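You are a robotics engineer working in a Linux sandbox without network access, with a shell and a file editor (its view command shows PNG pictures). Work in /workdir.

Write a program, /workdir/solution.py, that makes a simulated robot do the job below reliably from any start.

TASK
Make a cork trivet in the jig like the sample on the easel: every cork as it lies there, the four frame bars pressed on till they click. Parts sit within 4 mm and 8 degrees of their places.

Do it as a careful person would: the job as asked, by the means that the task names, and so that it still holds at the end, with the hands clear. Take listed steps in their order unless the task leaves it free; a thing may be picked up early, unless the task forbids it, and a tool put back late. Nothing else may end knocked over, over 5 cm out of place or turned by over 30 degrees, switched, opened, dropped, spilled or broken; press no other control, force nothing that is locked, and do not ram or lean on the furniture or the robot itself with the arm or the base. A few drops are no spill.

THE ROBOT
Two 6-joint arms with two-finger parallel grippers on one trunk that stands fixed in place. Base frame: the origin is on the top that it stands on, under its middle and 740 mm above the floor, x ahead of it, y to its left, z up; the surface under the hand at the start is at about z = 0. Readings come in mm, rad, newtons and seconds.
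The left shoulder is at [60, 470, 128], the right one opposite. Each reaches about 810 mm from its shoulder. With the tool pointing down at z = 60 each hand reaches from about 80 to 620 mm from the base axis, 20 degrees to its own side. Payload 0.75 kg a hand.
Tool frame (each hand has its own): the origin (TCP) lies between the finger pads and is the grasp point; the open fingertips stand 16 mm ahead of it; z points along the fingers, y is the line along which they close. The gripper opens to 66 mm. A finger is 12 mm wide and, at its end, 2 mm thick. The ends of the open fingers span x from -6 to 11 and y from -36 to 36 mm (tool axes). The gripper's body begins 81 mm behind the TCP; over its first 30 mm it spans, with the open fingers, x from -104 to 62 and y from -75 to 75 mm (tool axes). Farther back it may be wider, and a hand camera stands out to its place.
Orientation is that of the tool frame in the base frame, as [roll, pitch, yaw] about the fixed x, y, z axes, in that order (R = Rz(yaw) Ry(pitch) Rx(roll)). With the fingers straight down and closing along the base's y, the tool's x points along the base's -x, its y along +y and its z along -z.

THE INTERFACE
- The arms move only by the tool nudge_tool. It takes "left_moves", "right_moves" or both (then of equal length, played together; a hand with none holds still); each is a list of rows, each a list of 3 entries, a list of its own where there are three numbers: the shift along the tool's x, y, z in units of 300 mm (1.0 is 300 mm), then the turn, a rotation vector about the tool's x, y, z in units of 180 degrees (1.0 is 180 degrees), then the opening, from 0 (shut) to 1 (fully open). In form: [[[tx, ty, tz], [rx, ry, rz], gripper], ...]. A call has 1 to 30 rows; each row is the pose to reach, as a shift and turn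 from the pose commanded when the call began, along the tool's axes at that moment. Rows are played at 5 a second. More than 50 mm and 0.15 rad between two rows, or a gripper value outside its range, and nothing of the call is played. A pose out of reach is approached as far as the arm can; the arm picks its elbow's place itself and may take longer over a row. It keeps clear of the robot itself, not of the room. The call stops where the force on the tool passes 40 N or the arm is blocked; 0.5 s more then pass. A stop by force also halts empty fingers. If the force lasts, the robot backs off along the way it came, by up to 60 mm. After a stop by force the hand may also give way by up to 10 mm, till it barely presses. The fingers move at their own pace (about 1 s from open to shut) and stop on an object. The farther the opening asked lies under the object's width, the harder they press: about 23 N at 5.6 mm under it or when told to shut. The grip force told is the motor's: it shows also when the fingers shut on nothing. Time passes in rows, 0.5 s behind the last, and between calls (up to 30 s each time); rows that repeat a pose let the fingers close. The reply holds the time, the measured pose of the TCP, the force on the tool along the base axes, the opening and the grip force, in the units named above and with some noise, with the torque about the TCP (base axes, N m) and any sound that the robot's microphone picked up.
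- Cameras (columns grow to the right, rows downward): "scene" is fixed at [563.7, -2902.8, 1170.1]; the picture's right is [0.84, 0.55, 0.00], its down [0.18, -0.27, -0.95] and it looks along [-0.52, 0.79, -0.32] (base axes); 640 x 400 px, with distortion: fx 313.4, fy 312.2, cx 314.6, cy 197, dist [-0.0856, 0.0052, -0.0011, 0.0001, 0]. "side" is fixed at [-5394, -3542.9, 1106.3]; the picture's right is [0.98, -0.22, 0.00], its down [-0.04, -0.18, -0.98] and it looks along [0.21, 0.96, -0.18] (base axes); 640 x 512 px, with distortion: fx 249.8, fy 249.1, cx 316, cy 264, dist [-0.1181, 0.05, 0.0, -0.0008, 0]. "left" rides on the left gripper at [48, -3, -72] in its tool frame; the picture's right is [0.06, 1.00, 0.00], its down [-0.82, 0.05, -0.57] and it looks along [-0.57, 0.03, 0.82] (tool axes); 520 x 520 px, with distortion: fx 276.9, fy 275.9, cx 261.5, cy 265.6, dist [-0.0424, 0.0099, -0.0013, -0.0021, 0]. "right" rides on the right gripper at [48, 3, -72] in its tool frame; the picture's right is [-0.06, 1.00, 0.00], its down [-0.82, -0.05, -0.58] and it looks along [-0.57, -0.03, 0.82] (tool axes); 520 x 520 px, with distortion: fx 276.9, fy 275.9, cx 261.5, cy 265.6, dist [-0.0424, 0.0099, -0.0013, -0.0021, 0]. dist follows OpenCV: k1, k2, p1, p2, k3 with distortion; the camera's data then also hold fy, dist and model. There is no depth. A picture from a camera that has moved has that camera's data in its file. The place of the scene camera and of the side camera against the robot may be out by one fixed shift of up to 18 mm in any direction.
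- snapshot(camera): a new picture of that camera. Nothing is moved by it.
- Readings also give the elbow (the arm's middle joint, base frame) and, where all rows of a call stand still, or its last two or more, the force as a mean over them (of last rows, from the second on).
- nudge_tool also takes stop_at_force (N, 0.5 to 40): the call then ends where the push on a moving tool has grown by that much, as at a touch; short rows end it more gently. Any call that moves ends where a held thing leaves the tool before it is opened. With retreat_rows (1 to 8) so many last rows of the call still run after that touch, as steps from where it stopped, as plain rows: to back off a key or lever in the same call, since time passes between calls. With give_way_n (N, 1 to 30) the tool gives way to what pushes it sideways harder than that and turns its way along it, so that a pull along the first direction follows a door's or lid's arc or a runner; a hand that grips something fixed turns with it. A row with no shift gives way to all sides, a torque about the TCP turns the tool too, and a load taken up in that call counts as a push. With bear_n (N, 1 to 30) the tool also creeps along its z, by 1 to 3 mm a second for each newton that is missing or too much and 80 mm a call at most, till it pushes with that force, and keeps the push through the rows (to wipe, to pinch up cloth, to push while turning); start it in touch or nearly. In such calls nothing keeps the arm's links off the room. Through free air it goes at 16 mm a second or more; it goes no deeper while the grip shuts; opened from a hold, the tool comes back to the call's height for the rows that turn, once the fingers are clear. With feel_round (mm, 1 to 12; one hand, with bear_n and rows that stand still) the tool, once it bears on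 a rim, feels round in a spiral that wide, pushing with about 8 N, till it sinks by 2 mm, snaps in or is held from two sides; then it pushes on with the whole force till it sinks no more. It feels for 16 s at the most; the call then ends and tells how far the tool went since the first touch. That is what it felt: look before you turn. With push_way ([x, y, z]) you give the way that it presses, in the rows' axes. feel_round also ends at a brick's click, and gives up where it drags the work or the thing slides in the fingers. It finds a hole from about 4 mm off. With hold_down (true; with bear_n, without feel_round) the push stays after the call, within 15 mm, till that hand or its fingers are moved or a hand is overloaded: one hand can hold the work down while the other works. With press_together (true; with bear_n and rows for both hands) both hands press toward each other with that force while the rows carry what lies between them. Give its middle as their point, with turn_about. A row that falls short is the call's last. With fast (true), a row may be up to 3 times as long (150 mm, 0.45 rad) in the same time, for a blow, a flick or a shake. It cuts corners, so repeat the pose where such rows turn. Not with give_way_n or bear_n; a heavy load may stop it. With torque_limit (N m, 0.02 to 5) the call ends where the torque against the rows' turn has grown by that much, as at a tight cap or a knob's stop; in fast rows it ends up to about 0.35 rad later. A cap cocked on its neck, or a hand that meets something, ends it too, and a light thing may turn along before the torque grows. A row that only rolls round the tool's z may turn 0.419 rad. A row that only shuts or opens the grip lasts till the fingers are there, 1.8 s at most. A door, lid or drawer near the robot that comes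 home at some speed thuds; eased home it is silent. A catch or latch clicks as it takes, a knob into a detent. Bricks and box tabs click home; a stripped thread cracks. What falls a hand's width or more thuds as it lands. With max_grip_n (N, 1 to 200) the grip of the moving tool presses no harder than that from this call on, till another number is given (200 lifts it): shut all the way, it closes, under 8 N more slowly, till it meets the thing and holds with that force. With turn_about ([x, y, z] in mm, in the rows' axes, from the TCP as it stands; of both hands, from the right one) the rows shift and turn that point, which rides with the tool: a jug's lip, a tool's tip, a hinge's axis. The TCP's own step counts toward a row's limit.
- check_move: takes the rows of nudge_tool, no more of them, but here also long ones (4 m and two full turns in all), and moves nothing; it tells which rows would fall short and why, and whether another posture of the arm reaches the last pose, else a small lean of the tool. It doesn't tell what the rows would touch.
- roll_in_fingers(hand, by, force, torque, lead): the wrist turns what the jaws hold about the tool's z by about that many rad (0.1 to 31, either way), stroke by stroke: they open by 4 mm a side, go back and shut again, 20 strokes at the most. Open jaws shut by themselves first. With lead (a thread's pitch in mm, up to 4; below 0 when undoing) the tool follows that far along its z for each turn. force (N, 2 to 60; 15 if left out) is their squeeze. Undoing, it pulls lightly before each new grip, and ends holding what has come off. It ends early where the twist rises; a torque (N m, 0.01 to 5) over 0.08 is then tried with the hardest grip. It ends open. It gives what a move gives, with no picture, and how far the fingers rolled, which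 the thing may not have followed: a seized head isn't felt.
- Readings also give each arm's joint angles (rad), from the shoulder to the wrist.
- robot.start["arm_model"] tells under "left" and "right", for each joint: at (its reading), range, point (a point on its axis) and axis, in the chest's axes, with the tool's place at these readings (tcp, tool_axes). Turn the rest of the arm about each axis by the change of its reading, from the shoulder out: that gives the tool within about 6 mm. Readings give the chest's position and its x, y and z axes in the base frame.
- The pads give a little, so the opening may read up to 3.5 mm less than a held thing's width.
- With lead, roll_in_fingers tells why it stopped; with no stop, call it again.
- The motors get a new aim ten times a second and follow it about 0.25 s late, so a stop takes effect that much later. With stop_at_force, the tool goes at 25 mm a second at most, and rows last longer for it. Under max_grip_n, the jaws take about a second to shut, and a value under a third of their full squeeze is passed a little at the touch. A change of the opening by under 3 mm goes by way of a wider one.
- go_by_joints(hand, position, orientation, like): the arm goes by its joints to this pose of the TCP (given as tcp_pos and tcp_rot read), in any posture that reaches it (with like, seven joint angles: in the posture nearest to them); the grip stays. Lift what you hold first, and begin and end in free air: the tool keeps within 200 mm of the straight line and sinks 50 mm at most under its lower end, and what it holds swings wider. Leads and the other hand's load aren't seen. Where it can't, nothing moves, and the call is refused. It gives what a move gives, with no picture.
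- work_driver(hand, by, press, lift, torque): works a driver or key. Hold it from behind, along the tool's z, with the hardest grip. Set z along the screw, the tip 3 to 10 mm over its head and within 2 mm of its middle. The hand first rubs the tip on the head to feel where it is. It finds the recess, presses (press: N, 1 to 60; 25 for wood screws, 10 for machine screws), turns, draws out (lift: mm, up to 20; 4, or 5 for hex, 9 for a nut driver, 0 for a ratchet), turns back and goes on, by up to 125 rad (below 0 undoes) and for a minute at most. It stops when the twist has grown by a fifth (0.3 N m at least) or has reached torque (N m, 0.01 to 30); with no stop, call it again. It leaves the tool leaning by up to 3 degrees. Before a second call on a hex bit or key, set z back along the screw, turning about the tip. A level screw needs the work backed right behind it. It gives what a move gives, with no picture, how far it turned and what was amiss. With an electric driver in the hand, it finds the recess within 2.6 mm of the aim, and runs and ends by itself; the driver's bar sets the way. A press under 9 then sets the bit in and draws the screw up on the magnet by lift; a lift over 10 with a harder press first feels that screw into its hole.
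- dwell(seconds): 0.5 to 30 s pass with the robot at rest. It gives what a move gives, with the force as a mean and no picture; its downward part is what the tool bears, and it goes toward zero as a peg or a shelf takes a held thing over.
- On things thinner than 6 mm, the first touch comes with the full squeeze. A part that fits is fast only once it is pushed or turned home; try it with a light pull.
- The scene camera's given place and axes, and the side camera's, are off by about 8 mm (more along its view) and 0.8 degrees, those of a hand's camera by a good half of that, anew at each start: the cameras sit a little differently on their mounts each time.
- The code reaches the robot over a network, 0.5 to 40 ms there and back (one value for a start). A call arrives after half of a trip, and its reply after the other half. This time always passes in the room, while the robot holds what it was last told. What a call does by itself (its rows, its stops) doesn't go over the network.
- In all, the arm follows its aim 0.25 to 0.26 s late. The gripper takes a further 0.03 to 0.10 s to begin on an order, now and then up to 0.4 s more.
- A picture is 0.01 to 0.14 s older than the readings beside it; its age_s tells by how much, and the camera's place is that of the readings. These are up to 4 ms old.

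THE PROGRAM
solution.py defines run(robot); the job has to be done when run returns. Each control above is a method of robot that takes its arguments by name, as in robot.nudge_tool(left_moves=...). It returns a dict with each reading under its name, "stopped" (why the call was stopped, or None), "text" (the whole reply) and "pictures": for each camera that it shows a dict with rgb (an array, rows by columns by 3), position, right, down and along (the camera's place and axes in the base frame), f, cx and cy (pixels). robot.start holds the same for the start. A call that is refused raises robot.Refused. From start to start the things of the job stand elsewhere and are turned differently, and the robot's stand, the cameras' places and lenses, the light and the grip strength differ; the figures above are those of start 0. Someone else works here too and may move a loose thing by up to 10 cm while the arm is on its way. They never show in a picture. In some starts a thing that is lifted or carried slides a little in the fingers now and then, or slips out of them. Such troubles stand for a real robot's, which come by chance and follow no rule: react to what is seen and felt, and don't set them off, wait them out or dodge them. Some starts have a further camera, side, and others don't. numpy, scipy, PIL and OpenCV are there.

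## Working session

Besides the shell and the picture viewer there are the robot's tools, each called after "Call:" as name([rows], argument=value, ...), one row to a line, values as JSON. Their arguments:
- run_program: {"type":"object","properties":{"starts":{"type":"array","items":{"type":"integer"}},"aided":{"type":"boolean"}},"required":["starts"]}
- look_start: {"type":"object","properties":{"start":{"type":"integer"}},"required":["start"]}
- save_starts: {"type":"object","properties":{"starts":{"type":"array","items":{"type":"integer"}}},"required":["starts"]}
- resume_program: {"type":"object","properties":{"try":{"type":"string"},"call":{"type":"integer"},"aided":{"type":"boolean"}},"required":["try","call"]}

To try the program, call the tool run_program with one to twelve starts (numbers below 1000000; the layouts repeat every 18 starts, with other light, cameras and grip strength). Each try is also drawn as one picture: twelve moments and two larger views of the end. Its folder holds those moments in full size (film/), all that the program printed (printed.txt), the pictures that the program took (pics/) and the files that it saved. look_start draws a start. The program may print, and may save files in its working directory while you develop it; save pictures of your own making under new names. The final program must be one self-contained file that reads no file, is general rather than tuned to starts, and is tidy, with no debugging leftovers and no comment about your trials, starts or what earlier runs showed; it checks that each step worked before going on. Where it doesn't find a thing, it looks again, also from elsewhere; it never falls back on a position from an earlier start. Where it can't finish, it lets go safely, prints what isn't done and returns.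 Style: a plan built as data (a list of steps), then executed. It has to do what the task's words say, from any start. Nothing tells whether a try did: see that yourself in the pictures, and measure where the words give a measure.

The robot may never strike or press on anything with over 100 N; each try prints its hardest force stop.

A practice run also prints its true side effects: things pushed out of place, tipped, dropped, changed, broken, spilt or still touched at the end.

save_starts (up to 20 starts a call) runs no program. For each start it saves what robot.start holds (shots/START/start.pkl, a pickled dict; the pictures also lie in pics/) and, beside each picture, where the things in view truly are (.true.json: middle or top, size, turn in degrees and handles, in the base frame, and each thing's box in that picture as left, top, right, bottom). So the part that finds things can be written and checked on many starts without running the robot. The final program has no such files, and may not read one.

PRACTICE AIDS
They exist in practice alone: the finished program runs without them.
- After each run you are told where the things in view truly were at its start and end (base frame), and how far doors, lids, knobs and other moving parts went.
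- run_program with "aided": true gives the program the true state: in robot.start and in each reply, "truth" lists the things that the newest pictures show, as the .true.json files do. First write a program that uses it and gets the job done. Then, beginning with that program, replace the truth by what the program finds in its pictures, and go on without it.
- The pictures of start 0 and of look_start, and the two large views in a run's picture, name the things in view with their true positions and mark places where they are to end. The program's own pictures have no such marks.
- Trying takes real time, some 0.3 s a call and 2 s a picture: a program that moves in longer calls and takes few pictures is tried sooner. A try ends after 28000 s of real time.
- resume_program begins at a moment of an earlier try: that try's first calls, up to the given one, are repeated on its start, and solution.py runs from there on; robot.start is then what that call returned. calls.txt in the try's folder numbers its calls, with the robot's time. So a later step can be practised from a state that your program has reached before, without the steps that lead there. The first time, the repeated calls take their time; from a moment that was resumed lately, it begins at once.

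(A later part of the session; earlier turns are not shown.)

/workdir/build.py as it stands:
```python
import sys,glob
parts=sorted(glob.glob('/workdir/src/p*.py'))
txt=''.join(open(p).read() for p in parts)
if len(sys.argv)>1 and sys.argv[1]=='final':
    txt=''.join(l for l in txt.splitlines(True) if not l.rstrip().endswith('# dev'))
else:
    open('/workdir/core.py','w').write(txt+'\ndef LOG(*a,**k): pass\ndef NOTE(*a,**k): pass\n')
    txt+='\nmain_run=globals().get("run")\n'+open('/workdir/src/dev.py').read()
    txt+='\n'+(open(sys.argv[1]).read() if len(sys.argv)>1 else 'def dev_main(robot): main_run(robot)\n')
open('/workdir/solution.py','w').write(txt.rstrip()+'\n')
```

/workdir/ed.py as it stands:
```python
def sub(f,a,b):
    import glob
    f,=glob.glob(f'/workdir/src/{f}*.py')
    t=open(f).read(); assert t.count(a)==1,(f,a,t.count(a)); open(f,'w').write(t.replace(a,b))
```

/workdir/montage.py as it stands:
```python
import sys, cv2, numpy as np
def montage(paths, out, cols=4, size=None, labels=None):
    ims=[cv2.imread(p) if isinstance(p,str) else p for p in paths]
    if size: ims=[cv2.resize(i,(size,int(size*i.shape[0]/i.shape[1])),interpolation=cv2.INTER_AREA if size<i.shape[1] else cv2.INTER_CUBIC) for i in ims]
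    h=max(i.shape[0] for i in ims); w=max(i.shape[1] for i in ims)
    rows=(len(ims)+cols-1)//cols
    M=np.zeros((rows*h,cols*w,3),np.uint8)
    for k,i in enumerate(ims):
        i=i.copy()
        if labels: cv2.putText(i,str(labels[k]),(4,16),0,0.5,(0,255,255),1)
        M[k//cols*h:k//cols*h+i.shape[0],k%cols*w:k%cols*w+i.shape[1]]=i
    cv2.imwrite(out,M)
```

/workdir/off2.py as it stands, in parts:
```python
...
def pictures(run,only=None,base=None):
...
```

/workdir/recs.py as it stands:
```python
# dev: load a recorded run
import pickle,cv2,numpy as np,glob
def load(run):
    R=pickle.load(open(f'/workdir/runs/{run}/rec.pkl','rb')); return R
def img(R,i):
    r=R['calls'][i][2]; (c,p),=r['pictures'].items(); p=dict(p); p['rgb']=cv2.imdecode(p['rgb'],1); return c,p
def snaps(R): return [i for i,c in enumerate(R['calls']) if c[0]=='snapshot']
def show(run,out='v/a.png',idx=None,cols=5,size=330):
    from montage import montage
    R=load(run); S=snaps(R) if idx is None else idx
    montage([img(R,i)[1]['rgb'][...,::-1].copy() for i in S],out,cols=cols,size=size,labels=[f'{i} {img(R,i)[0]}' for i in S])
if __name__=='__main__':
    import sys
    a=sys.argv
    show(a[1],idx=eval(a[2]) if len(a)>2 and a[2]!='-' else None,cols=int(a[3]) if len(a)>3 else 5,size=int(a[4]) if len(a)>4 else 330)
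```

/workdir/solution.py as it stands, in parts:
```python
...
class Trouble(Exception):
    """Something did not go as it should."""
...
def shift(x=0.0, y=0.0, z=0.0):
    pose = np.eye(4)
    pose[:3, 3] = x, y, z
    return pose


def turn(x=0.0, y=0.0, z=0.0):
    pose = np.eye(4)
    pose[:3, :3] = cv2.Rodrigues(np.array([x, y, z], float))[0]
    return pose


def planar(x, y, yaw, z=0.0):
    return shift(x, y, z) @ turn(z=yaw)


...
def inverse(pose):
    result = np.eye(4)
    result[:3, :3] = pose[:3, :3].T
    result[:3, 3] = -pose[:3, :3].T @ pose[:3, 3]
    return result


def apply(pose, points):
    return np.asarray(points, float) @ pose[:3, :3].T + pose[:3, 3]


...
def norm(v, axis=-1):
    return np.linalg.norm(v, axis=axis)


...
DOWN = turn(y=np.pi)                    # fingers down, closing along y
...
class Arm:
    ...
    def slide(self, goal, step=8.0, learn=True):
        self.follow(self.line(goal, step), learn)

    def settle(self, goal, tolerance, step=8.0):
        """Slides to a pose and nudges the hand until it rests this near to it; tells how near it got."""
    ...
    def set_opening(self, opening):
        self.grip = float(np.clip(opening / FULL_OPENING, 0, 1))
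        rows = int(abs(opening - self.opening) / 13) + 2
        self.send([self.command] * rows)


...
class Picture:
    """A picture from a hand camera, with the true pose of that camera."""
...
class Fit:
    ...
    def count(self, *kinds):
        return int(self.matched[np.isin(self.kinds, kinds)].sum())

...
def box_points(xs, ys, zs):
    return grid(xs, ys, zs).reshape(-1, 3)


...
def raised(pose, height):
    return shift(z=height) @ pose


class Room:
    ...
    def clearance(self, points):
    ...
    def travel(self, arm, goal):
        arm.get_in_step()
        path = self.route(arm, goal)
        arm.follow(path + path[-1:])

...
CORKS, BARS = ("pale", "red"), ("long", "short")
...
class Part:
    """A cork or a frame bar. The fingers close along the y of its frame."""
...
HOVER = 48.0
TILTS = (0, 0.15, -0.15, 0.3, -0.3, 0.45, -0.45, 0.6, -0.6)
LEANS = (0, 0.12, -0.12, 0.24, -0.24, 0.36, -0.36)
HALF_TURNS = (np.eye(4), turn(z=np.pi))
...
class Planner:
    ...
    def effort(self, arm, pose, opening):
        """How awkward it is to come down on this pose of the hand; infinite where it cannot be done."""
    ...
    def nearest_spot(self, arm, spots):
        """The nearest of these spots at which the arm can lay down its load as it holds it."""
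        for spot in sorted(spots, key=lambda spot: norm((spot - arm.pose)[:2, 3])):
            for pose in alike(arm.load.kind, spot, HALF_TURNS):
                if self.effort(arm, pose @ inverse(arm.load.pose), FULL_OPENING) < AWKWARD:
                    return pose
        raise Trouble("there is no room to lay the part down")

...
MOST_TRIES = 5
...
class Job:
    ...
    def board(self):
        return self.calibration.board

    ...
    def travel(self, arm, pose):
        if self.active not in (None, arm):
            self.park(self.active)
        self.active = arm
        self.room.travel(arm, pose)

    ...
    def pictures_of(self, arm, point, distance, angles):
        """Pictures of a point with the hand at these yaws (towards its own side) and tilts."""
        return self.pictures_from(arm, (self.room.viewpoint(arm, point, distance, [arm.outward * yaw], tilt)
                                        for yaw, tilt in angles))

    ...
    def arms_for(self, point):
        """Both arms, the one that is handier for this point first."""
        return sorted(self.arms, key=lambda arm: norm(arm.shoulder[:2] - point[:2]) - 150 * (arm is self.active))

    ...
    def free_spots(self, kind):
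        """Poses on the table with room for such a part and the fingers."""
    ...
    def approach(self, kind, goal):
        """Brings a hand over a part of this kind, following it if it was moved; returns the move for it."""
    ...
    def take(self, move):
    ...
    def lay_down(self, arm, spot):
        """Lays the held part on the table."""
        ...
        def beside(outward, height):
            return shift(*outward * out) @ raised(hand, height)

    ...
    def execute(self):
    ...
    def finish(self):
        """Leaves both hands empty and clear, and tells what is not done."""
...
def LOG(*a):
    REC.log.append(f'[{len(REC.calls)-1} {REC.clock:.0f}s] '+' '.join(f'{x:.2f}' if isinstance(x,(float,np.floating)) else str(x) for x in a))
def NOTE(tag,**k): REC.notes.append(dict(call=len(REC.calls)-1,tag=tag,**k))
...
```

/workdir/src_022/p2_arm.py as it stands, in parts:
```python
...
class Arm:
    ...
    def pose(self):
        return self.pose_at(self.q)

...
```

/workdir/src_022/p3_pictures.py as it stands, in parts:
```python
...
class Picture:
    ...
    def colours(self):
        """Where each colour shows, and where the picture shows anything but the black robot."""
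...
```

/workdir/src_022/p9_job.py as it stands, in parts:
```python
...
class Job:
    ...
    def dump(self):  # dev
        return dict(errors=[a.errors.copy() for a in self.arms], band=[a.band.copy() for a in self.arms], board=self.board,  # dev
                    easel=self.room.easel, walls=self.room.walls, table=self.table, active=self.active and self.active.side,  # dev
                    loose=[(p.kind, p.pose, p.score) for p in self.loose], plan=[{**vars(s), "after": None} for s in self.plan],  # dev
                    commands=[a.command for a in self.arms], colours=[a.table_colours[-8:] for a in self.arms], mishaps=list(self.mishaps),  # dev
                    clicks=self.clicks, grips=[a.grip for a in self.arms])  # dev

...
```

```bash
cd /workdir && grep -hE "  down .*\] \[|bar at|touch" runs/019_start8/log.txt runs/020_start{1,4,9,10,12}/log.txt runs/021_start{3,11,14}/log.txt runs/022_start5/log.txt | cut -d']' -f2- | awk '/down/{printf "\n"} {printf "%s", $0}' | sed 's/  */ /g' | cut -c1-150
```

```text
 bar at [ 0.56 -3.66 6.18 -0.01 -0. -0. ] 6.30 bar at [ 0.88 -1.3 6.72 -0. -0. -0.01] 6.81 bar at [-0.36 0.31 14.67 -0.01 -0.02 -0. ] 15.74 bar at [-0
 down [ 0.37 0.71 14.74] [2.0, -2.2, 13.8]
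 down [-0.05 0.53 9.83] [0.4, -3.0, 6.1] bar at [ 0.53 0.24 7.71 -0. -0. -0. ] 7.88
 down [-0.18 -0.82 12.17] [1.2, 3.0, 4.7] bar at [ 0.4 -0.08 9.35 0. -0.01 -0. ] 9.69
 down [ 1.01 0.69 14.85] [5.8, -8.2, 13.6]
 down [ 0.12 0.63 10.9 ] [2.1, -2.1, 6.0] bar at [ 2.42 0.72 6.83 0. -0. -0. ] 6.85
 down [ 0.47 0.32 10.98] [2.3, -4.2, 8.2] bar at [ 0.74 0.04 9.79 -0. -0.01 -0. ] 10.17
 down [ 0.19 -0.77 12.2 ] [2.2, -3.3, 5.9] bar at [ 0.07 -0.52 8.37 0. -0. 0. ] 8.49
 down [-0.08 -0.34 12.35] [1.9, 4.4, 6.6] bar at [-0.13 -0.5 8.5 -0. -0. -0. ] 8.50
 down [ 0.97 0.32 12.14] [2.6, -2.1, 6.4] bar at [ 1.36 0.17 7.93 0.01 -0.01 -0. ] 8.44
 down [-0.79 -0.08 14.12] [4.8, -11.6, 14.2]
 down [ 0.65 0.38 12.33] [2.3, -2.1, 6.9] bar at [ 1.29 0.31 8.87 -0. -0.01 -0. ] 9.41
 down [-0.49 1.05 13.72] [3.7, -2.7, 12.8]
 down [ 0.91 -0.06 11.36] [2.1, -3.2, 6.6] bar at [ 0.06 0.25 8.31 -0.01 -0. 0. ] 8.47
 down [0.31 0.68 8.13] [4.4, 5.6, 5.7] bar at [0.27 0.38 8.43 0. 0. 0. ] 8.52
 down [-0.46 0.19 11.52] [-5.7, 5.3, 6.2] bar at [ 0.74 0.16 7.7 0. -0.02 -0. ] 8.62
 down [-0.25 -0.91 11.79] [1.3, -2.8, 6.5] bar at [-1.02 -0.32 11.02 -0. -0. -0. ] 11.21
 down [ 0.76 -0.07 10.53] [2.4, 4.4, 5.5] bar at [ 0.67 0.34 7.43 0.01 -0. -0. ] 7.48
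 down [ 0.36 0.24 12.82] [-0.7, -2.6, 7.1] bar at [ 0.22 0. 7.07 0. -0.01 -0. ] 7.57
 down [-0.09 0.34 13.05] [0.5, -1.6, 5.8] bar at [ 0.09 0.09 8.17 0. 0.01 -0. ] 8.55
 down [-1.19 -0.41 14.82] [1.4, -2.6, 10.3]
 down [0.03 0.3 9.86] [0.4, 0.1, 4.6] bar at [0.24 0.37 7.03 0. 0.01 0. ] 7.33
 down [-0.14 -0.18 10.88] [0.6, 6.8, 5.8] bar at [ 0.04 0.09 6.67 -0. -0.01 -0. ] 6.88
 down [ 0.3 0.53 12.27] [1.7, 4.0, 6.5] bar at [ 0.01 0.29 8.65 0. -0.01 0. ] 8.85
 down [ 1.15 1.72 13.15] [2.0, -1.4, 7.0] bar at [ 1.44 1.79 12.02 0. -0.02 0.01] 13.34
 down [-0.21 0.19 11.28] [2.4, -1.6, 5.3] bar at [-0.79 -0.28 8.71 -0. 0.01 0. ] 9.43
 down [-0.14 0.42 13.87] [-0.9, 3.5, 9.5]
 down [-0.46 1.44 11.01] [-1.4, 10.6, 2.4] bar at [-0.93 0.28 9.15 -0. -0. -0. ] 9.40
 down [ 0.04 -0.38 11.79] [1.4, -3.2, 6.8] bar at [-0.1 -0.25 9.1 -0.01 -0.03 -0.01] 10.32
 down [-0.39 0.78 9.32] [3.6, 7.5, 5.1] bar at [-0.39 0.03 8.6 0. -0. 0. ] 8.73
 down [ 0.86 1.23 13.21] [1.8, -0.8, 8.3] bar at [ 0.44 0.32 8.54 0.01 -0. -0. ] 8.76
 down [ 0.15 0.01 10.29] [0.2, 1.6, 4.3] bar at [ 0.47 0.1 7.62 -0. -0.01 -0. ] 8.03
 down [-0.38 0.63 10.73] [0.8, 2.9, 6.0] bar at [-0.24 -0.06 6.75 0. -0. 0. ] 6.90
 down [-0.57 -0.55 12.23] [-0.5, -1.2, 6.6] bar at [-0.51 -0.84 9.19 0. 0. -0. ] 9.25
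 down [ 1.58 1.06 14.15] [11.2, -12.7, 13.2]
 down [-0.09 -0.28 10.11] [4.4, -4.6, 6.0] bar at [-1.28 -0.59 7.24 -0.01 0.01 -0. ] 7.86
 down [ 0.99 -0.32 9.4 ] [2.8, -8.1, 5.6] bar at [ 0.8 0.15 7.17 -0. -0.01 -0.01] 7.52
 down [ 0.55 1.39 14.67] [-6.7, -21.6, 3.9]
 down [ 0.29 -1.32 12.27] [-5.8, -20.5, 3.4] bar at [ 0.42 -1.07 8.2 -0.01 0. 0. ] 8.23
 down [-0.15 -0.22 8.91] [1.2, 1.1, 5.5] bar at [-0.34 -0.16 7.55 0. 0. 0. ] 7.61
 down [-1.13 1.18 10.92] [1.5, -2.2, 4.3] bar at [-0.85 0.34 7.22 0. 0.01 -0. ] 7.55
 down [-0.68 0.05 13.02] [3.2, -8.7, 12.6] bar at [-0.96 -0.1 12.68 -0.01 0.01 0. ] 13.33
 down [-0.16 -0.39 12.11] [0.6, -0.8, 7.9] bar at [-0.06 -0.05 11.7 -0. -0. -0. ] 11.85
 down [-0.27 -0.17 10.36] [3.8, -3.9, 5.2] bar at [ 0.02 -0.71 8.71 -0.01 -0. -0. ] 8.82
 down [-1.56 -0.95 17.72] [2.7, 4.1, 9.8]
 down [-0.41 0.09 12.74] [1.5, 3.9, 6.5] bar at [ 0.15 -0.26 7.92 -0. -0. -0. ] 7.94
 down [-0.27 -0.89 10.29] [-6.6, 4.8, 3.2] bar at [ 0.1 -0.65 8.32 -0. 0. 0. ] 8.46
 down [-0.02 0.6 11.86] [1.3, 6.1, 6.1] bar at [ 0.4 0.25 10.05 0.01 -0.01 -0. ] 10.38 touch [ 1.16 -0.51 4.51] touch [-1.13 -0.13 4.32] touch [-0.89 
```

```bash
cd /workdir && python build.py && cat > w3.py <<'E'
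# dev: collect the stray events into one pickle
from off2 import *
EV=[('022_start0',471),('022_start2',947),('022_start2',1034),('022_start2',1101),('022_start13',789),('022_start7',975),('022_start7',1663),('022_start6',287),('022_start6',399),('022_start6',486),('022_start2',321),('022_start13',346),('022_start7',315)]
out={}
for run in sorted({r for r,_ in EV}):
    R=load(run); S=snaps(R); want={}
    for r,c in EV:
        if r==run:
            a=[n for n in R['notes'] if n['tag']=='audit' and n['call']>c][:1]
            want[c]=([i for i in S if i>c and i<=(a[0]['call'] if a else c+14)][:9],a)
    del R
    R,arms,P=pictures(run,only={i for v,_ in want.values() for i in v})
    for c,(idx,a) in want.items():
        for i in idx:
            p=P[i]; p.arm.robot=None; p.arm.reading=None
            if a: p.arm.errors=a[0]['errors'][p.arm.side=='right']
        out[run,c]=dict(pics=[P[i] for i in idx],idx=idx,audit=a[0] if a else None,board=[n for n in R['notes'] if n['tag']=='state'][1]['board'])
        print(run,c,idx,[int(P[i].pose[2,3]) for i in idx])
    del R,P
pickle.dump(out,open('strays.pkl','wb'))
E
python w3.py && cat > w4.py <<'E'
from off2 import *
from montage import montage
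E=pickle.load(open('strays.pkl','rb')); ims=[];lab=[]
for k in list(E):
    if k[1] not in (471,947,975,1663): continue
    for p in E[k]['pics'][:3:2]:
        im=np.clip(p.rgb,0,255).astype(np.uint8)[...,::-1].copy(); ims.append(im); m=im//2; m[p.colours['brown']]=(0,255,255); ims.append(m); lab+=[str(k)]*2
montage(ims,'v/a.png',cols=4,size=380,labels=lab)
E
python w4.py
```

```text
022_start0 471 [474, 476, 478, 480, 483] [332, 333, 204, 204, 205]
022_start13 789 [792, 794, 796, 798, 801] [333, 333, 211, 210, 210]
022_start13 346 [349, 351, 353, 355, 358] [337, 336, 202, 192, 209]
022_start2 947 [950, 952, 954, 956, 959] [335, 339, 205, 205, 209]
022_start2 1034 [1037, 1039, 1041, 1043, 1046, 1048, 1050] [334, 336, 207, 207, 208, 183, 183]
022_start2 1101 [1104, 1106, 1109] [215, 209, 219]
022_start2 321 [325, 327, 329, 331, 334] [347, 346, 211, 209, 219]
022_start6 287 [290, 292, 294, 296, 299] [335, 334, 207, 206, 205]
022_start6 399 [401, 404, 406, 408, 410, 413] [146, 331, 335, 204, 203, 208]
022_start6 486 [489, 491, 493, 495, 498, 500, 502, 505] [326, 321, 203, 204, 215, 188, 186, 191]
022_start7 975 [978, 980, 982, 984, 987, 989, 991, 994, 996] [340, 338, 212, 212, 213, 190, 191, 192, 189]
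022_start7 1663 [1666, 1668, 1670, 1672, 1675] [341, 340, 212, 212, 212]
022_start7 315 [320, 322, 324, 326, 329] [337, 338, 212, 211, 211]
```

View /workdir/v/a.png

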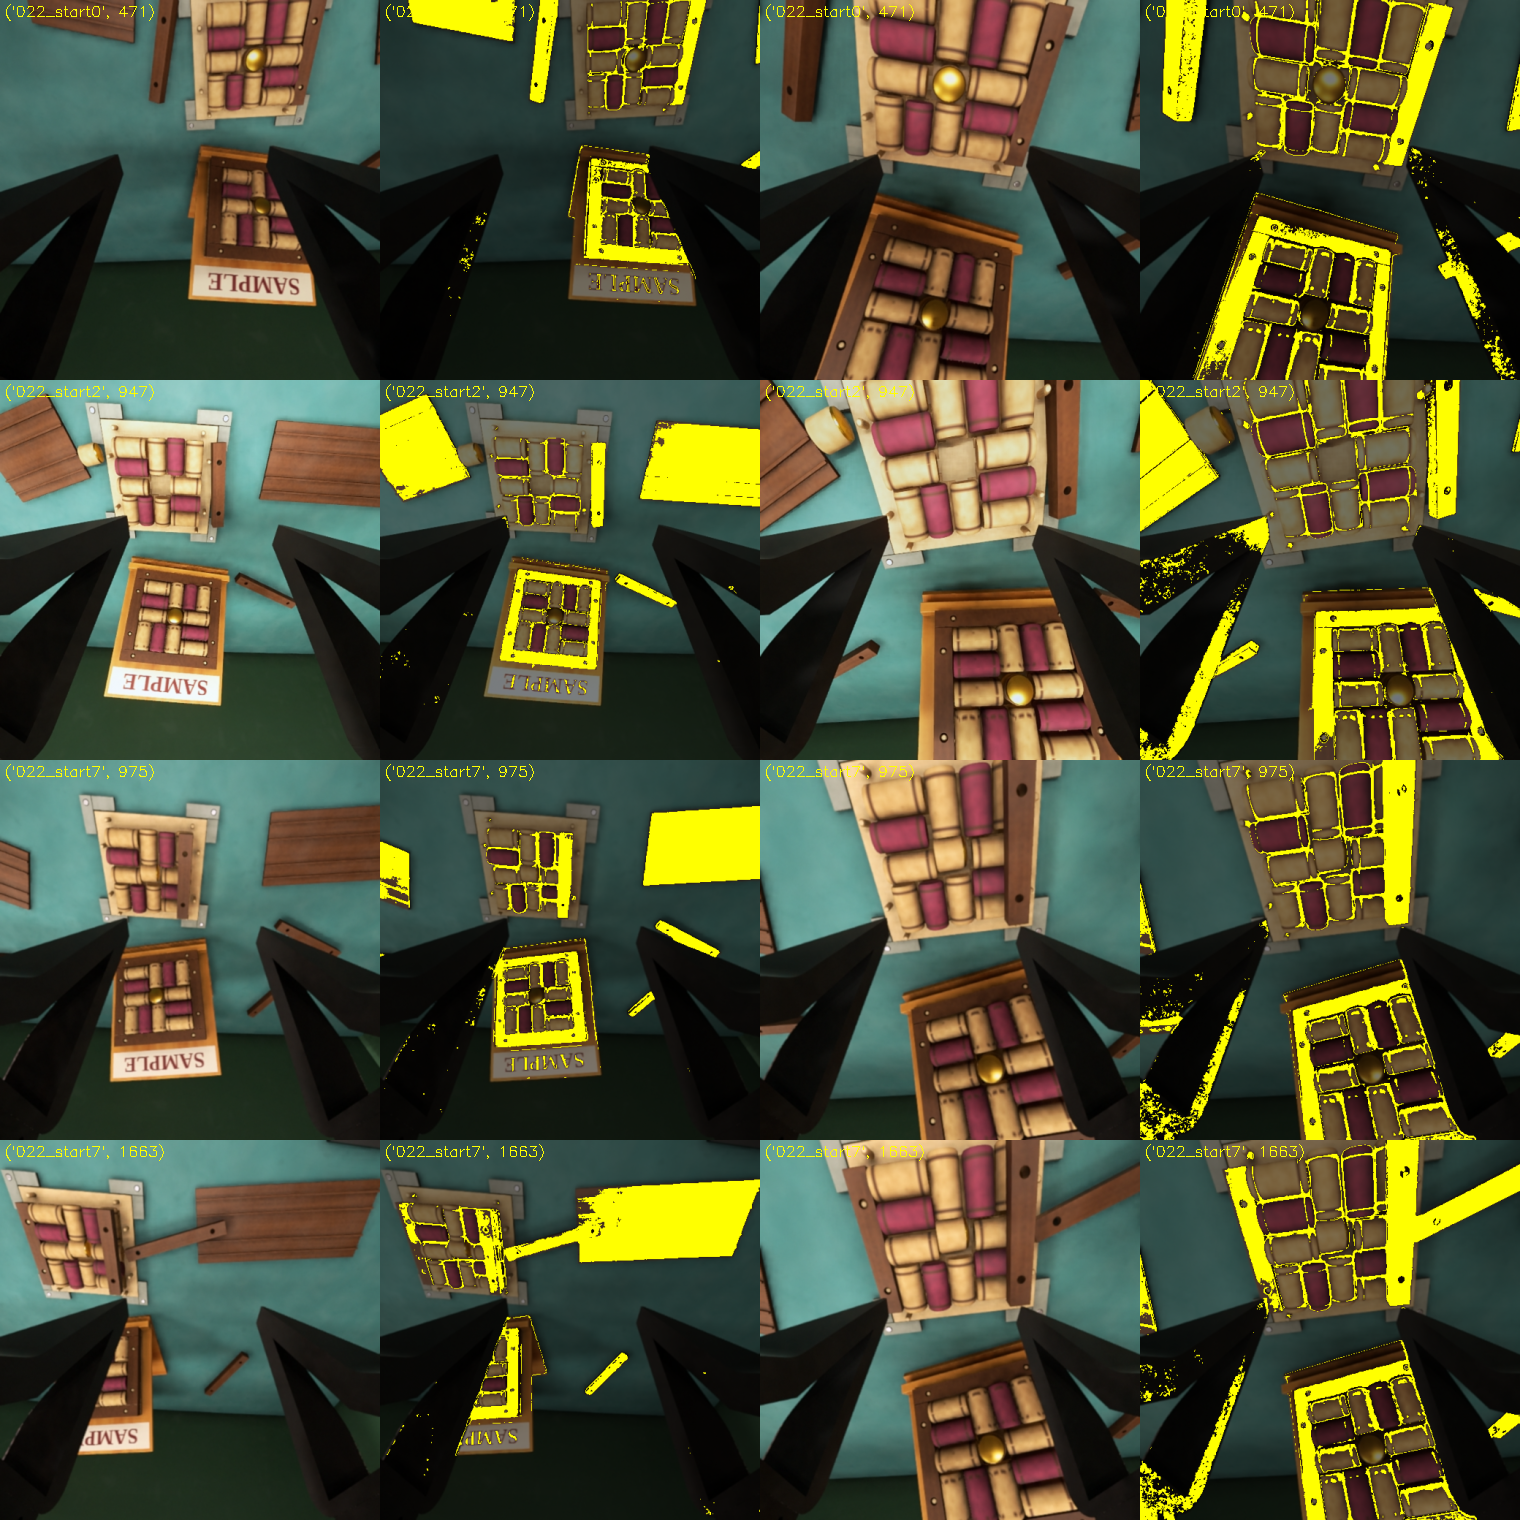

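```bash
cd /workdir && python - <<'E'
from ed import sub
sub('p8','BAR_GRIP = shift(-30, 0, 2.5)','BAR_GRIP = shift(-30, 0, -0.5)')
sub('p9','arm.slide(beside(bias, 8), 3, learn=False)','arm.slide(beside(bias, 9), 3, learn=False)')
sub('p9','ON_PEGS = 12.0 ','ON_PEGS = 12.5 ')
E
cat > d6.py <<'E'
# dev: collects pictures of fallen bars (uses the truth to pick them up again)
NAME=dict(long='long frame bar',short='short frame bar')
def dev_main(robot):
    rng=np.random.default_rng(int(abs(robot.start['left_tcp_pos'][0]*1000+robot.start['right_tcp_pos'][1]*10)))
    job=Job(robot); plain=job.put; count={}
    def truth_of(kind,near):
        seated=[(job.board@s.place)[:3,3] for s in job.seated if s.kind==kind]
        T=[t for t in robot.truth if t['name']==NAME[kind] and all(norm(p-t['centre'])>5 for p in seated) and t['centre'][2]<70]
        return min(T,key=lambda t:norm(np.subtract(t['centre'],near)[:2]),default=None)
    def blind_take(kind,t):
        P=planar(*t['centre'][:2],np.radians(t['yaw']),t['centre'][2])
        opts=[(job.planner.effort(a,h,34)+0.3*(a is not job.active),a,h) for a in job.arms for sp in HALF_TURNS for tl in TILTS for ln in LEANS for h in [P@sp@DOWN@turn(y=tl)@turn(x=ln)]]
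        c,arm,h=min(opts,key=lambda o:o[0]+4*abs((inverse(P)@o[2])[1,2]))
        if not np.isfinite(c): raise Trouble('no reach')
        arm.grip=1.0; job.travel(arm,raised(h,HOVER)); Picture(arm); NOTE('dhover',kind=kind,errors=arm.errors.copy(),board=job.board)
        arm.grip=30/66; arm.settle(raised(h,24),2,12); Picture(arm); NOTE('dnear',kind=kind,errors=arm.errors.copy(),board=job.board)
        arm.slide(h,5,learn=False); z=(arm.pose-h)[2,3]; arm.set_opening(0); LOG('BLIND',z,arm.opening,t['tilt'])
        arm.load=Part(kind,inverse(h)@P); arm.slide(raised(h,HOVER+15),10); Picture(arm); NOTE('dheld',kind=kind,guess=arm.load.pose,errors=arm.errors.copy(),board=job.board)
        if arm.opening<12: raise Trouble('missed')
        return arm
    def put(step):
        if step.kind not in BARS: return plain(step)
        if step.name not in count: count[step.name]=sum(k.kind==step.kind for k in job.seated)
        if count[step.name]==0: return plain(step)
        kind=step.kind; step.tries=MOST_TRIES
        move=job.approach(kind,job.board@step.place); job.take(move); arm=move.arm
        for k in range(9):
            if k==8:
                job.lay_down(arm,job.planner.nearest_spot(arm,job.free_spots(kind))); break
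            for _ in range(300):
                r=rng.choice([rng.uniform(30,120),rng.uniform(120,260)]); a=rng.uniform(0,7); p=apply(job.board,[r*np.cos(a),r*np.sin(a),rng.uniform(60,72)])
                h=shift(*p)@turn(z=rng.uniform(0,7))@turn(x=rng.uniform(-.6,.6))@turn(y=rng.uniform(-.25,.25))@shift(*-arm.load.place)@DOWN
                pts=apply(h@arm.load.pose,box_points([-80,0,80],[0],[0]))
                if job.planner.effort(arm,h,66)<1.6 and job.room.clearance(pts*[1,1,0]+[0,0,10])>35 and pts[:,2].min()>46 and all(norm(o.place-p)>120 for o in job.loose): break
            job.travel(arm,raised(h,12)); arm.slide(h); arm.load=None; arm.set_opening(40); arm.slide(raised(h,25))
            point=p*[1,1,0]; t=None
            angles=[(yaw,tilt) for tilt in (-0.15,-0.5) for yaw in (-1.6,0,1.6,np.pi)]
            pics=[]
            for pic in itertools.islice((pic for a in job.arms_for(point) for pic in job.pictures_of(a,point,220,angles)),4):
                NOTE('dlook',kind=kind,errors=pic.arm.errors.copy(),board=job.board,point=point,easel=job.room.easel,known=[(s.kind,job.board@s.place) for s in job.seated]+[(o.kind,o.pose) for o in job.loose],event=(kind,k))
                u=truth_of(kind,point); t=u if u and norm(np.subtract(u['centre'],point)[:2])<110 else t
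            LOG('FELL',kind,t and (apply(inverse(job.board),t['centre']),t['yaw'],t['tilt']))
            if t is None: break
            for attempt in range(2):
                try: arm=blind_take(kind,t); break
                except Trouble as e:
                    LOG('TROUBLE',e); arm=job.active; arm.load=None; arm.set_opening(36); arm.slide(raised(arm.pose,max(0,90-arm.pose[2,3]))); arm.set_opening(66); Picture(arm); t=truth_of(kind,point) or t
            else: break
        raise Trouble('enough')
    job.put=put; rec=job.recover
    job.recover=lambda step: None if step.tries>=MOST_TRIES and job.active.load is None else rec(step)
    job.inspect=lambda step: None
    job.press=lambda step: None
    job.execute(); job.finish()
E
python build.py d6.py && python -c "import ast;ast.parse(open('solution.py').read())"
```

```text
(no output)
```

Call:
run_program(starts=[2,6,7,13,15,16], aided=true)

```text
start 2: the program ran to its end; ended at 967 s after 661 calls; force stops 0; side effects: none; picture: runs/023_start2/film.png
truly, at the start (base frame, mm): pale cork middle [263.0, 235.0, 18.0], turned 0.0 degrees; red cork middle [277.0, -154.0, 18.0], turned 19.0 degrees; pale cork middle [263.0, 299.0, 18.0], turned 0.0 degrees; pale cork middle [263.0, 363.0, 18.0], turned 0.0 degrees; red cork middle [256.0, -94.0, 18.0], turned 19.0 degrees; pale cork middle [262.0, 427.0, 18.0], turned 0.0 degrees; pale cork middle [207.0, 235.0, 18.0], turned 0.0 degrees; red cork middle [224.0, -173.0, 18.0], turned 19.0 degrees; pale cork middle [207.0, 299.0, 18.0], turned 0.0 degrees; pale cork middle [207.0, 363.0, 18.0], turned 0.0 degrees; red cork middle [203.0, -112.0, 18.0], turned 19.0 degrees; pale cork middle [206.0, 427.0, 18.0], turned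 0.0 degrees; gold capped cork middle [155.0, -314.0, 14.0], turned -134.0 degrees; long frame bar middle [472.0, 269.0, 8.0], turned 65.0 degrees; long frame bar middle [430.0, 445.0, 8.0], turned -109.0 degrees; short frame bar middle [352.0, -150.0, 8.0], turned 12.0 degrees
truly, at the end (base frame, mm): pale cork middle [316.0, 87.0, 20.0], turned 180.0 degrees; red cork middle [247.0, 13.0, 20.0], turned 180.0 degrees; pale cork middle [307.0, 3.0, 20.0], turned -90.0 degrees; pale cork middle [267.0, 86.0, 20.0], turned 0.0 degrees; red cork middle [292.0, 87.0, 20.0], turned -1.0 degrees; pale cork middle [272.0, 11.0, 20.0], turned 180.0 degrees; pale cork middle [229.0, 97.0, 20.0], turned -90.0 degrees; red cork middle [307.0, 27.0, 20.0], turned 90.0 degrees; pale cork middle [222.0, 6.0, 20.0], turned -2.0 degrees; pale cork middle [233.0, 48.0, 20.0], turned -92.0 degrees; red cork middle [232.0, 74.0, 20.0], turned 90.0 degrees; pale cork middle [307.0, 52.0, 20.0], turned -90.0 degrees; gold capped cork middle [269.0, 50.0, 22.0], turned 31.0 degrees; long frame bar middle [338.0, 50.0, 17.0], turned 90.0 degrees; long frame bar middle [391.0, 49.0, 9.0], turned 77.0 degrees; short frame bar middle [270.0, 119.0, 16.0], turned 90.0 degrees
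Trouble with setting the left bar on its pegs: the part is not seen sitting in its place.
Trouble with setting the left bar on its pegs: the bar does not go onto its pegs.
Trouble with setting the right bar on its pegs: enough.
Trouble with setting the near bar on its pegs: enough.
Not done: setting the right bar on its pegs; setting the near bar on its pegs; pressing the near bar home; pressing the right bar home.

start 6: the program ran to its end; ended at 973 s after 647 calls; force stops 0; side effects: none; picture: runs/023_start6/film.png
truly, at the start (base frame, mm): pale cork middle [290.0, 230.0, 18.0], turned -24.0 degrees; red cork middle [398.0, -236.0, 18.0], turned 3.0 degrees; pale cork middle [317.0, 289.0, 18.0], turned -24.0 degrees; pale cork middle [343.0, 347.0, 18.0], turned -24.0 degrees; red cork middle [394.0, -172.0, 18.0], turned 3.0 degrees; pale cork middle [369.0, 405.0, 18.0], turned -24.0 degrees; pale cork middle [239.0, 253.0, 18.0], turned -24.0 degrees; red cork middle [342.0, -239.0, 18.0], turned 3.0 degrees; pale cork middle [266.0, 312.0, 18.0], turned -24.0 degrees; pale cork middle [292.0, 370.0, 18.0], turned -24.0 degrees; red cork middle [338.0, -176.0, 18.0], turned 3.0 degrees; pale cork middle [318.0, 428.0, 18.0], turned -24.0 degrees; gold capped cork middle [450.0, -386.0, 14.0], turned -95.0 degrees; long frame bar middle [529.0, 404.0, 8.0], turned -109.0 degrees; long frame bar middle [547.0, 242.0, 8.0], turned -2.0 degrees; short frame bar middle [362.0, -95.0, 8.0], turned 110.0 degrees
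truly, at the end (base frame, mm): pale cork middle [368.0, 87.0, 20.0], turned -180.0 degrees; red cork middle [357.0, 27.0, 20.0], turned 90.0 degrees; pale cork middle [273.0, 12.0, 20.0], turned -180.0 degrees; pale cork middle [318.0, 87.0, 20.0], turned 0.0 degrees; red cork middle [280.0, 71.0, 20.0], turned 90.0 degrees; pale cork middle [322.0, 11.0, 20.0], turned 0.0 degrees; pale cork middle [284.0, 97.0, 20.0], turned -89.0 degrees; red cork middle [297.0, 13.0, 20.0], turned -180.0 degrees; pale cork middle [359.0, 3.0, 20.0], turned -90.0 degrees; pale cork middle [283.0, 48.0, 20.0], turned -90.0 degrees; red cork middle [342.0, 87.0, 20.0], turned -179.0 degrees; pale cork middle [358.0, 51.0, 20.0], turned 90.0 degrees; gold capped cork middle [320.0, 49.0, 22.0], turned 130.0 degrees; long frame bar middle [113.0, 125.0, 18.0], turned -1.0 degrees; long frame bar middle [390.0, 50.0, 17.0], turned -90.0 degrees; short frame bar middle [320.0, 119.0, 17.0], turned -90.0 degrees
Trouble with setting the right bar on its pegs: enough.
Trouble with setting the near bar on its pegs: enough.
Not done: setting the right bar on its pegs; setting the near bar on its pegs; pressing the near bar home; pressing the right bar home.

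start 7: the program ran to its end; ended at 704 s after 470 calls; force stops 0; side effects: none; picture: runs/023_start7/film.png
truly, at the start (base frame, mm): pale cork middle [307.0, 308.0, 18.0], turned 8.0 degrees; red cork middle [346.0, -203.0, 18.0], turned -21.0 degrees; pale cork middle [298.0, 371.0, 18.0], turned 8.0 degrees; pale cork middle [289.0, 435.0, 18.0], turned 8.0 degrees; red cork middle [369.0, -144.0, 18.0], turned -21.0 degrees; pale cork middle [280.0, 498.0, 18.0], turned 8.0 degrees; pale cork middle [251.0, 300.0, 18.0], turned 8.0 degrees; red cork middle [293.0, -183.0, 18.0], turned -21.0 degrees; pale cork middle [242.0, 363.0, 18.0], turned 8.0 degrees; pale cork middle [233.0, 427.0, 18.0], turned 8.0 degrees; red cork middle [316.0, -124.0, 18.0], turned -21.0 degrees; pale cork middle [224.0, 490.0, 18.0], turned 8.0 degrees; gold capped cork middle [441.0, -186.0, 14.0], turned -145.0 degrees; long frame bar middle [423.0, 400.0, 8.0], turned -112.0 degrees; long frame bar middle [588.0, 373.0, 8.0], turned 155.0 degrees; short frame bar middle [515.0, -179.0, 8.0], turned 180.0 degrees
truly, at the end (base frame, mm): 
Trouble with setting the right bar on its pegs: enough.
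Trouble with setting the near bar on its pegs: enough.
Not done: setting the right bar on its pegs; setting the near bar on its pegs; pressing the near bar home; pressing the right bar home.

start 13: the program ran to its end; ended at 972 s after 633 calls; force stops 0; side effects: none; picture: runs/023_start13/film.png
truly, at the start (base frame, mm): pale cork middle [293.0, 234.0, 18.0], turned -11.0 degrees; red cork middle [408.0, -238.0, 18.0], turned 21.0 degrees; pale cork middle [305.0, 297.0, 18.0], turned -11.0 degrees; pale cork middle [318.0, 359.0, 18.0], turned -11.0 degrees; red cork middle [385.0, -178.0, 18.0], turned 21.0 degrees; pale cork middle [330.0, 422.0, 18.0], turned -11.0 degrees; pale cork middle [238.0, 245.0, 18.0], turned -11.0 degrees; red cork middle [355.0, -257.0, 18.0], turned 21.0 degrees; pale cork middle [250.0, 307.0, 18.0], turned -11.0 degrees; pale cork middle [263.0, 370.0, 18.0], turned -11.0 degrees; red cork middle [333.0, -197.0, 18.0], turned 21.0 degrees; pale cork middle [275.0, 433.0, 18.0], turned -11.0 degrees; gold capped cork middle [491.0, -158.0, 14.0], turned 60.0 degrees; long frame bar middle [469.0, 230.0, 8.0], turned -56.0 degrees; long frame bar middle [603.0, 350.0, 8.0], turned 15.0 degrees; short frame bar middle [295.0, -352.0, 8.0], turned -118.0 degrees
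truly, at the end (base frame, mm): long frame bar middle [390.0, 51.0, 17.0], turned -90.0 degrees; long frame bar middle [420.0, 219.0, 8.0], turned 120.0 degrees; short frame bar middle [271.0, 120.0, 34.0], turned 51.0 degrees; short frame bar middle [321.0, 119.0, 18.0], turned 90.0 degrees; cork rest middle [279.0, 337.0, 5.0], turned -101.0 degrees; cork rest middle [368.0, -220.0, 5.0], turned -69.0 degrees
Trouble with setting the right bar on its pegs: enough.
Trouble with setting the near bar on its pegs: enough.
Not done: setting the right bar on its pegs; setting the near bar on its pegs; pressing the near bar home; pressing the right bar home.

start 15: the program ran to its end; ended at 740 s after 538 calls; force stops 0; side effects: none; picture: runs/023_start15/film.png
truly, at the start (base frame, mm): pale cork middle [335.0, 251.0, 18.0], turned -14.0 degrees; red cork middle [226.0, -210.0, 18.0], turned -9.0 degrees; pale cork middle [350.0, 313.0, 18.0], turned -14.0 degrees; pale cork middle [365.0, 376.0, 18.0], turned -14.0 degrees; red cork middle [236.0, -147.0, 18.0], turned -9.0 degrees; pale cork middle [381.0, 438.0, 18.0], turned -14.0 degrees; pale cork middle [280.0, 265.0, 18.0], turned -14.0 degrees; red cork middle [171.0, -201.0, 18.0], turned -9.0 degrees; pale cork middle [296.0, 327.0, 18.0], turned -14.0 degrees; pale cork middle [311.0, 389.0, 18.0], turned -14.0 degrees; red cork middle [181.0, -138.0, 18.0], turned -9.0 degrees; pale cork middle [326.0, 451.0, 18.0], turned -14.0 degrees; gold capped cork middle [344.0, -309.0, 14.0], turned -90.0 degrees; long frame bar middle [622.0, 223.0, 8.0], turned 76.0 degrees; long frame bar middle [503.0, 288.0, 8.0], turned -56.0 degrees; short frame bar middle [229.0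, -376.0, 8.0], turned 0.0 degrees
truly, at the end (base frame, mm): pale cork middle [367.0, 88.0, 20.0], turned 0.0 degrees; red cork middle [298.0, 11.0, 20.0], turned -180.0 degrees; pale cork middle [272.0, 11.0, 20.0], turned 0.0 degrees; pale cork middle [318.0, 87.0, 20.0], turned 0.0 degrees; red cork middle [343.0, 88.0, 20.0], turned -180.0 degrees; pale cork middle [322.0, 9.0, 20.0], turned -1.0 degrees; pale cork middle [282.0, 96.0, 20.0], turned -90.0 degrees; red cork middle [358.0, 27.0, 20.0], turned 91.0 degrees; pale cork middle [358.0, 3.0, 20.0], turned -90.0 degrees; pale cork middle [282.0, 48.0, 20.0], turned -90.0 degrees; red cork middle [281.0, 72.0, 20.0], turned 90.0 degrees; pale cork middle [358.0, 52.0, 20.0], turned -90.0 degrees; gold capped cork middle [319.0, 48.0, 22.0], turned 106.0 degrees; long frame bar middle [337.0, 274.0, 17.0], turned -94.0 degrees; long frame bar middle [389.0, 50.0, 17.0], turned -90.0 degrees; short frame bar middle [335.0, -63.0, 12.0], turned 114.0 degrees
Trouble with setting the right bar on its pegs: enough.
Trouble with setting the near bar on its pegs: enough.
Not done: setting the right bar on its pegs; setting the near bar on its pegs; pressing the near bar home; pressing the right bar home.

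start 16: the program ran to its end; ended at 976 s after 618 calls; force stops 0; side effects: none; picture: runs/023_start16/film.png
truly, at the start (base frame, mm): pale cork middle [357.0, 249.0, 18.0], turned 15.0 degrees; red cork middle [333.0, -158.0, 18.0], turned -29.0 degrees; pale cork middle [341.0, 311.0, 18.0], turned 15.0 degrees; pale cork middle [324.0, 373.0, 18.0], turned 15.0 degrees; red cork middle [364.0, -102.0, 18.0], turned -29.0 degrees; pale cork middle [307.0, 434.0, 18.0], turned 15.0 degrees; pale cork middle [303.0, 234.0, 18.0], turned 15.0 degrees; red cork middle [284.0, -131.0, 18.0], turned -29.0 degrees; pale cork middle [287.0, 296.0, 18.0], turned 15.0 degrees; pale cork middle [270.0, 358.0, 18.0], turned 15.0 degrees; red cork middle [315.0, -75.0, 18.0], turned -29.0 degrees; pale cork middle [253.0, 420.0, 18.0], turned 15.0 degrees; long frame bar middle [567.0, 318.0, 8.0], turned -88.0 degrees; long frame bar middle [498.0, 373.0, 8.0], turned -110.0 degrees; short frame bar middle [498.0, -171.0, 8.0], turned -98.0 degrees; short frame bar middle [578.0, -74.0, 8.0], turned 108.0 degrees
truly, at the end (base frame, mm): pale cork middle [281.0, 98.0, 20.0], turned 90.0 degrees; red cork middle [280.0, 123.0, 20.0], turned 90.0 degrees; pale cork middle [282.0, 147.0, 20.0], turned -89.0 degrees; long frame bar middle [388.0, 100.0, 17.0], turned 90.0 degrees; long frame bar middle [182.0, 224.0, 9.0], turned 60.0 degrees; short frame bar middle [213.0, 56.0, 8.0], turned -18.0 degrees; short frame bar middle [320.0, 169.0, 17.0], turned -90.0 degrees; cork rest middle [300.0, 338.0, 5.0], turned -75.0 degrees; sample trivet middle [524.0, 120.0, 98.0], turned -86.0 degrees; cork rest middle [323.0, -118.0, 5.0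], turned -119.0 degrees; trivet board middle [319.0, 100.0, 12.0], turned -90.0 degrees
Trouble with setting the right bar on its pegs: enough.
Trouble with setting the near bar on its pegs: enough.
Not done: setting the right bar on its pegs; setting the near bar on its pegs; pressing the near bar home; pressing the right bar home.
```

```bash
cd /workdir; for s in 2 6 7 13 15 16; do echo == $s; grep -hE "  down .*\] \[|bar at|  peg |TROUBLE|FELL|BLIND" runs/023_start$s/log.txt | cut -d']' -f2- | sed 's/array//; s/  */ /g' | awk '/down|FELL|TROUBLE/{printf "\n"} {printf "%s", $0}' | cut -c1-190; echo; done
```

```text
== 2

 down [ 1.06 -1.02 14.04] [-1.0, -2.4, 10.8]
 down [-0.23 -0.19 11.81] [-1.2, -2.6, 7.4] bar at [-0.31 -0.55 9.84 0. 0. -0. ] 9.89 peg 0.95 0.81 peg 0.97 0.84 peg nan 0.00 peg 1.88 0.88 peg 1.65 0.08 peg 2.06 1.00 peg 1.62 0.00 peg 2.0
 TROUBLE the part is not seen sitting in its place peg nan 0.97 peg 1.99 1.00 peg nan 0.00 peg nan 0.00 peg 1.69 0.09 peg 2.08 1.00 peg 0.90 0.06 peg 0.89 0.12 peg 0.89 0.06 peg 0.89 0.17 pe
 down [-0.39 -0.34 14.69] [1.9, -4.6, 16.0]
 down [-0.21 -1.26 14.86] [-1.1, 0.4, 14.5]
 down [-0.26 0.14 14.81] [0.7, -3.8, 16.6]
 down [-0.15 -0.66 14.8 ] [0.4, -3.2, 16.8]
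 down [ 0.74 0.22 15.07] [1.0, -2.1, 17.4]
 down [-0.22 -0.78 14.79] [-0.2, -4.7, 16.2]
 TROUBLE the bar does not go onto its pegs peg 2.09 1.00 peg 2.35 1.00
 FELL short None
 TROUBLE enough
 down [-0.56 -0.14 11.41] [1.3, -1.7, 5.0] bar at [ 0.41 -0.3 7.95 -0. 0. -0. ] 7.99 peg 1.84 1.00 peg 0.94 0.98 peg 1.92 0.71 peg 1.85 0.77
 FELL long (([-70.79, -16.36, 31. ]), 172.0, 145) BLIND 0.18 16.70 145
 FELL long (([-60.61, 104.71, 26. ]), -49.0, 100) BLIND -0.30 14.80 100
 FELL long (([ 80.49, 237.67, 12. ]), 25.0, 89) BLIND 0.27 0.00 89
 TROUBLE missed BLIND 1.00 15.00 90
 FELL long (([-98.75, -22.55, 14. ]), -107.0, 81) BLIND -0.41 14.90 81
 FELL long (([121.1 , -0.06, 9. ]), 77.0, 90)
 TROUBLE no reach
 TROUBLE no reach
 TROUBLE enough

== 6

 down [ 0.38 0.41 12.72] [2.6, -3.1, 7.5] bar at [-0.04 0.08 9.91 -0. -0. -0. ] 9.98 peg 2.08 1.00 peg 1.89 0.84
 FELL short None
 TROUBLE enough
 down [ 1. 1.67 14.64] [7.4, -10.8, 16.2]
 down [-0.12 -0.3 9.27] [0.4, 0.7, 5.1] bar at [-0.08 -0.12 8.36 -0. -0. -0. ] 8.59 peg 2.14 1.00 peg 2.15 1.00
 FELL long (([41. , 37.56, 39. ]), -82.0, 2) BLIND 0.69 16.90 2
 TROUBLE the left arm fell short: stopped in row 7 (left hand): the held thing left the tool; the commanded pose is now the measured one BLIND 0.54 17.10 6
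 FELL long (([ -50.06, -114.81, 8. ]), 17.0, 0) BLIND 2.02 16.70 0
 FELL long (([-101.87, -86.45, 11. ]), 87.0, 155) BLIND -1.28 16.90 155
 FELL long (([ -28.32, -151.96, 8. ]), -17.0, 180) BLIND 1.56 17.10 180
 FELL long (([-19.79, -76.02, 33. ]), -55.0, 156) BLIND 0.44 17.40 156
 FELL long (([-75.86, 58.37, 33. ]), 21.0, 164) BLIND 0.92 17.80 164
 FELL long (([ 52.01, 183.49, 12. ]), -70.0, 92) BLIND -0.56 14.80 92
 FELL long (([-214.66, 88.33, 8. ]), 22.0, 180) BLIND 0.72 17.00 180
 TROUBLE enough

== 7

 down [ 0.15 -0.26 12.99] [-1.0, 1.1, 9.8] bar at [-0.48 -0.31 10.62 -0. -0. 0. ] 10.71 peg 2.10 0.95 peg 1.83 1.00
 FELL short (([-64.43, -45.35, 29. ]), 28.0, 65) BLIND 9.04 0.00 65
 TROUBLE missed BLIND 9.03 0.30 66
 TROUBLE missed
 TROUBLE enough
 down [ 0.11 -0.72 11.4 ] [0.4, -1.9, 4.2] bar at [ 0.78 -0.6 9.89 -0.01 0.01 0. ] 10.19 peg 2.31 1.00 peg 1.92 1.00
 FELL long (([-33.31, 139.98, 8. ]), -164.0, 180) BLIND -0.21 16.80 180
 FELL long None
 TROUBLE enough

== 13

 down [ 0.21 0.56 12. ] [2.7, -2.8, 6.0] bar at [ 0.32 -0.16 11.92 -0. -0.01 0. ] 12.37 peg 1.99 1.00 peg 1.76 1.00
 FELL short (([-33.9 , 10.58, 41. ]), 51.0, 5) BLIND 6.98 0.00 5
 TROUBLE missed BLIND 7.89 0.00 7
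 TROUBLE missed
 TROUBLE enough
 down [ 0.35 0.11 14.1 ] [2.9, -3.5, 9.3]
 down [ 0.88 0.43 14.34] [8.6, -9.3, 12.7]
 down [ 0.08 1.23 10.68] [3.4, -3.1, 5.0] bar at [-0.2 0.8 7.53 0. -0.01 -0. ] 7.89 peg 2.24 1.00 peg 1.71 1.00
 FELL long (([ 18.59, -85.7 , 29. ]), -70.0, 34) BLIND 0.32 17.00 34
 FELL long (([-113.29, -63. , 13. ]), -62.0, 171) BLIND -0.27 17.10 171
 FELL long (([-148.72, 43.19, 8. ]), 74.0, 180) BLIND -0.32 16.80 180
 FELL long (([12.26, 40.34, 38. ]), -87.0, 159) BLIND 0.09 16.90 159
 FELL long (([-93.94, 2.9 , 36. ]), 36.0, 28) BLIND 0.26 17.40 28
 FELL long (([-204.6 , 66.49, 8. ]), -134.0, 0) BLIND 0.53 16.80 0
 FELL long (([35.19, 27.21, 40. ]), 33.0, 2) BLIND 0.84 16.70 2
 FELL long (([ 32.61, 105.23, 8. ]), -165.0, 180) BLIND -0.53 17.00 180
 TROUBLE enough

== 15

 down [ 0.23 -0.24 11.06] [1.1, -3.7, 7.4] bar at [ 0.35 -0.11 9.17 0. 0. -0. ] 9.19 peg 2.06 1.00 peg 1.97 0.90
 FELL short (([ 38.68, -109.91, 12. ]), 114.0, 7) BLIND 7.93 0.00 7
 TROUBLE missed BLIND 7.51 0.20 7
 TROUBLE missed
 TROUBLE enough
 down [-0.39 0.33 13.1 ] [0.5, 1.3, 8.0] bar at [ 0.11 0.65 13.23 -0. -0.02 0. ] 14.48
 down [ 0.01 1.21 14.44] [6.5, -8.3, 14.7]
 down [-0.31 1.26 14.03] [1.2, -0.8, 10.4]
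 down [-0.44 -0.38 12.9 ] [1.5, -2.0, 7.6] bar at [ 0.19 -0.32 8.79 -0. -0.01 -0. ] 9.62 peg 2.30 1.00 peg 2.33 0.97
 FELL long (([-20.77, 128.75, 8. ]), 8.0, 180) BLIND 0.81 16.40 180
 FELL long (([ 9.28, 226.43, 17. ]), -94.0, 96) BLIND 6.69 0.10 96
 TROUBLE missed BLIND 6.92 0.00 96
 TROUBLE missed
 TROUBLE enough

== 16

 down [ 0.37 -0.42 10.69] [1.3, -3.0, 6.3] bar at [ 0.01 0.2 8.42 0. 0. -0. ] 8.49 peg 2.14 1.00 peg 1.93 0.35
 FELL short (([-115.51, -75.71, 8. ]), -18.0, 0) BLIND 6.31 0.00 0
 TROUBLE missed BLIND 6.54 0.00 0
 TROUBLE missed
 TROUBLE enough
 down [ 0.25 0.28 13.07] [2.2, -5.1, 8.1] bar at [ 0.25 -0.16 9.9 -0. 0.01 0. ] 10.37 peg 2.35 1.00 peg 1.79 0.76
 FELL long (([ 36.9 , -107.78, 27. ]), 60.0, 15) BLIND 1.39 17.00 15
 FELL long (([29.87, 53.14, 38. ]), -100.0, 25) BLIND 1.11 17.80 25
 FELL long (([-79.03, -34.24, 34. ]), -174.0, 91) BLIND 0.71 14.60 91
 FELL long (([-109.45, 77.38, 14. ]), 12.0, 176) BLIND 0.19 16.90 176
 FELL long (([-84.06, 125.71, 13. ]), -149.0, 176) BLIND 0.70 16.90 176
 FELL long (([-130.89, 33.11, 24. ]), 1.0, 168) BLIND 0.09 16.70 168
 FELL long (([-67.57, -71.1 , 31. ]), 59.0, 153) BLIND 0.79 16.60 153
 FELL long (([-141.98, 118.97, 9. ]), 116.0, 90) BLIND 0.70 14.90 90
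 TROUBLE enough
```

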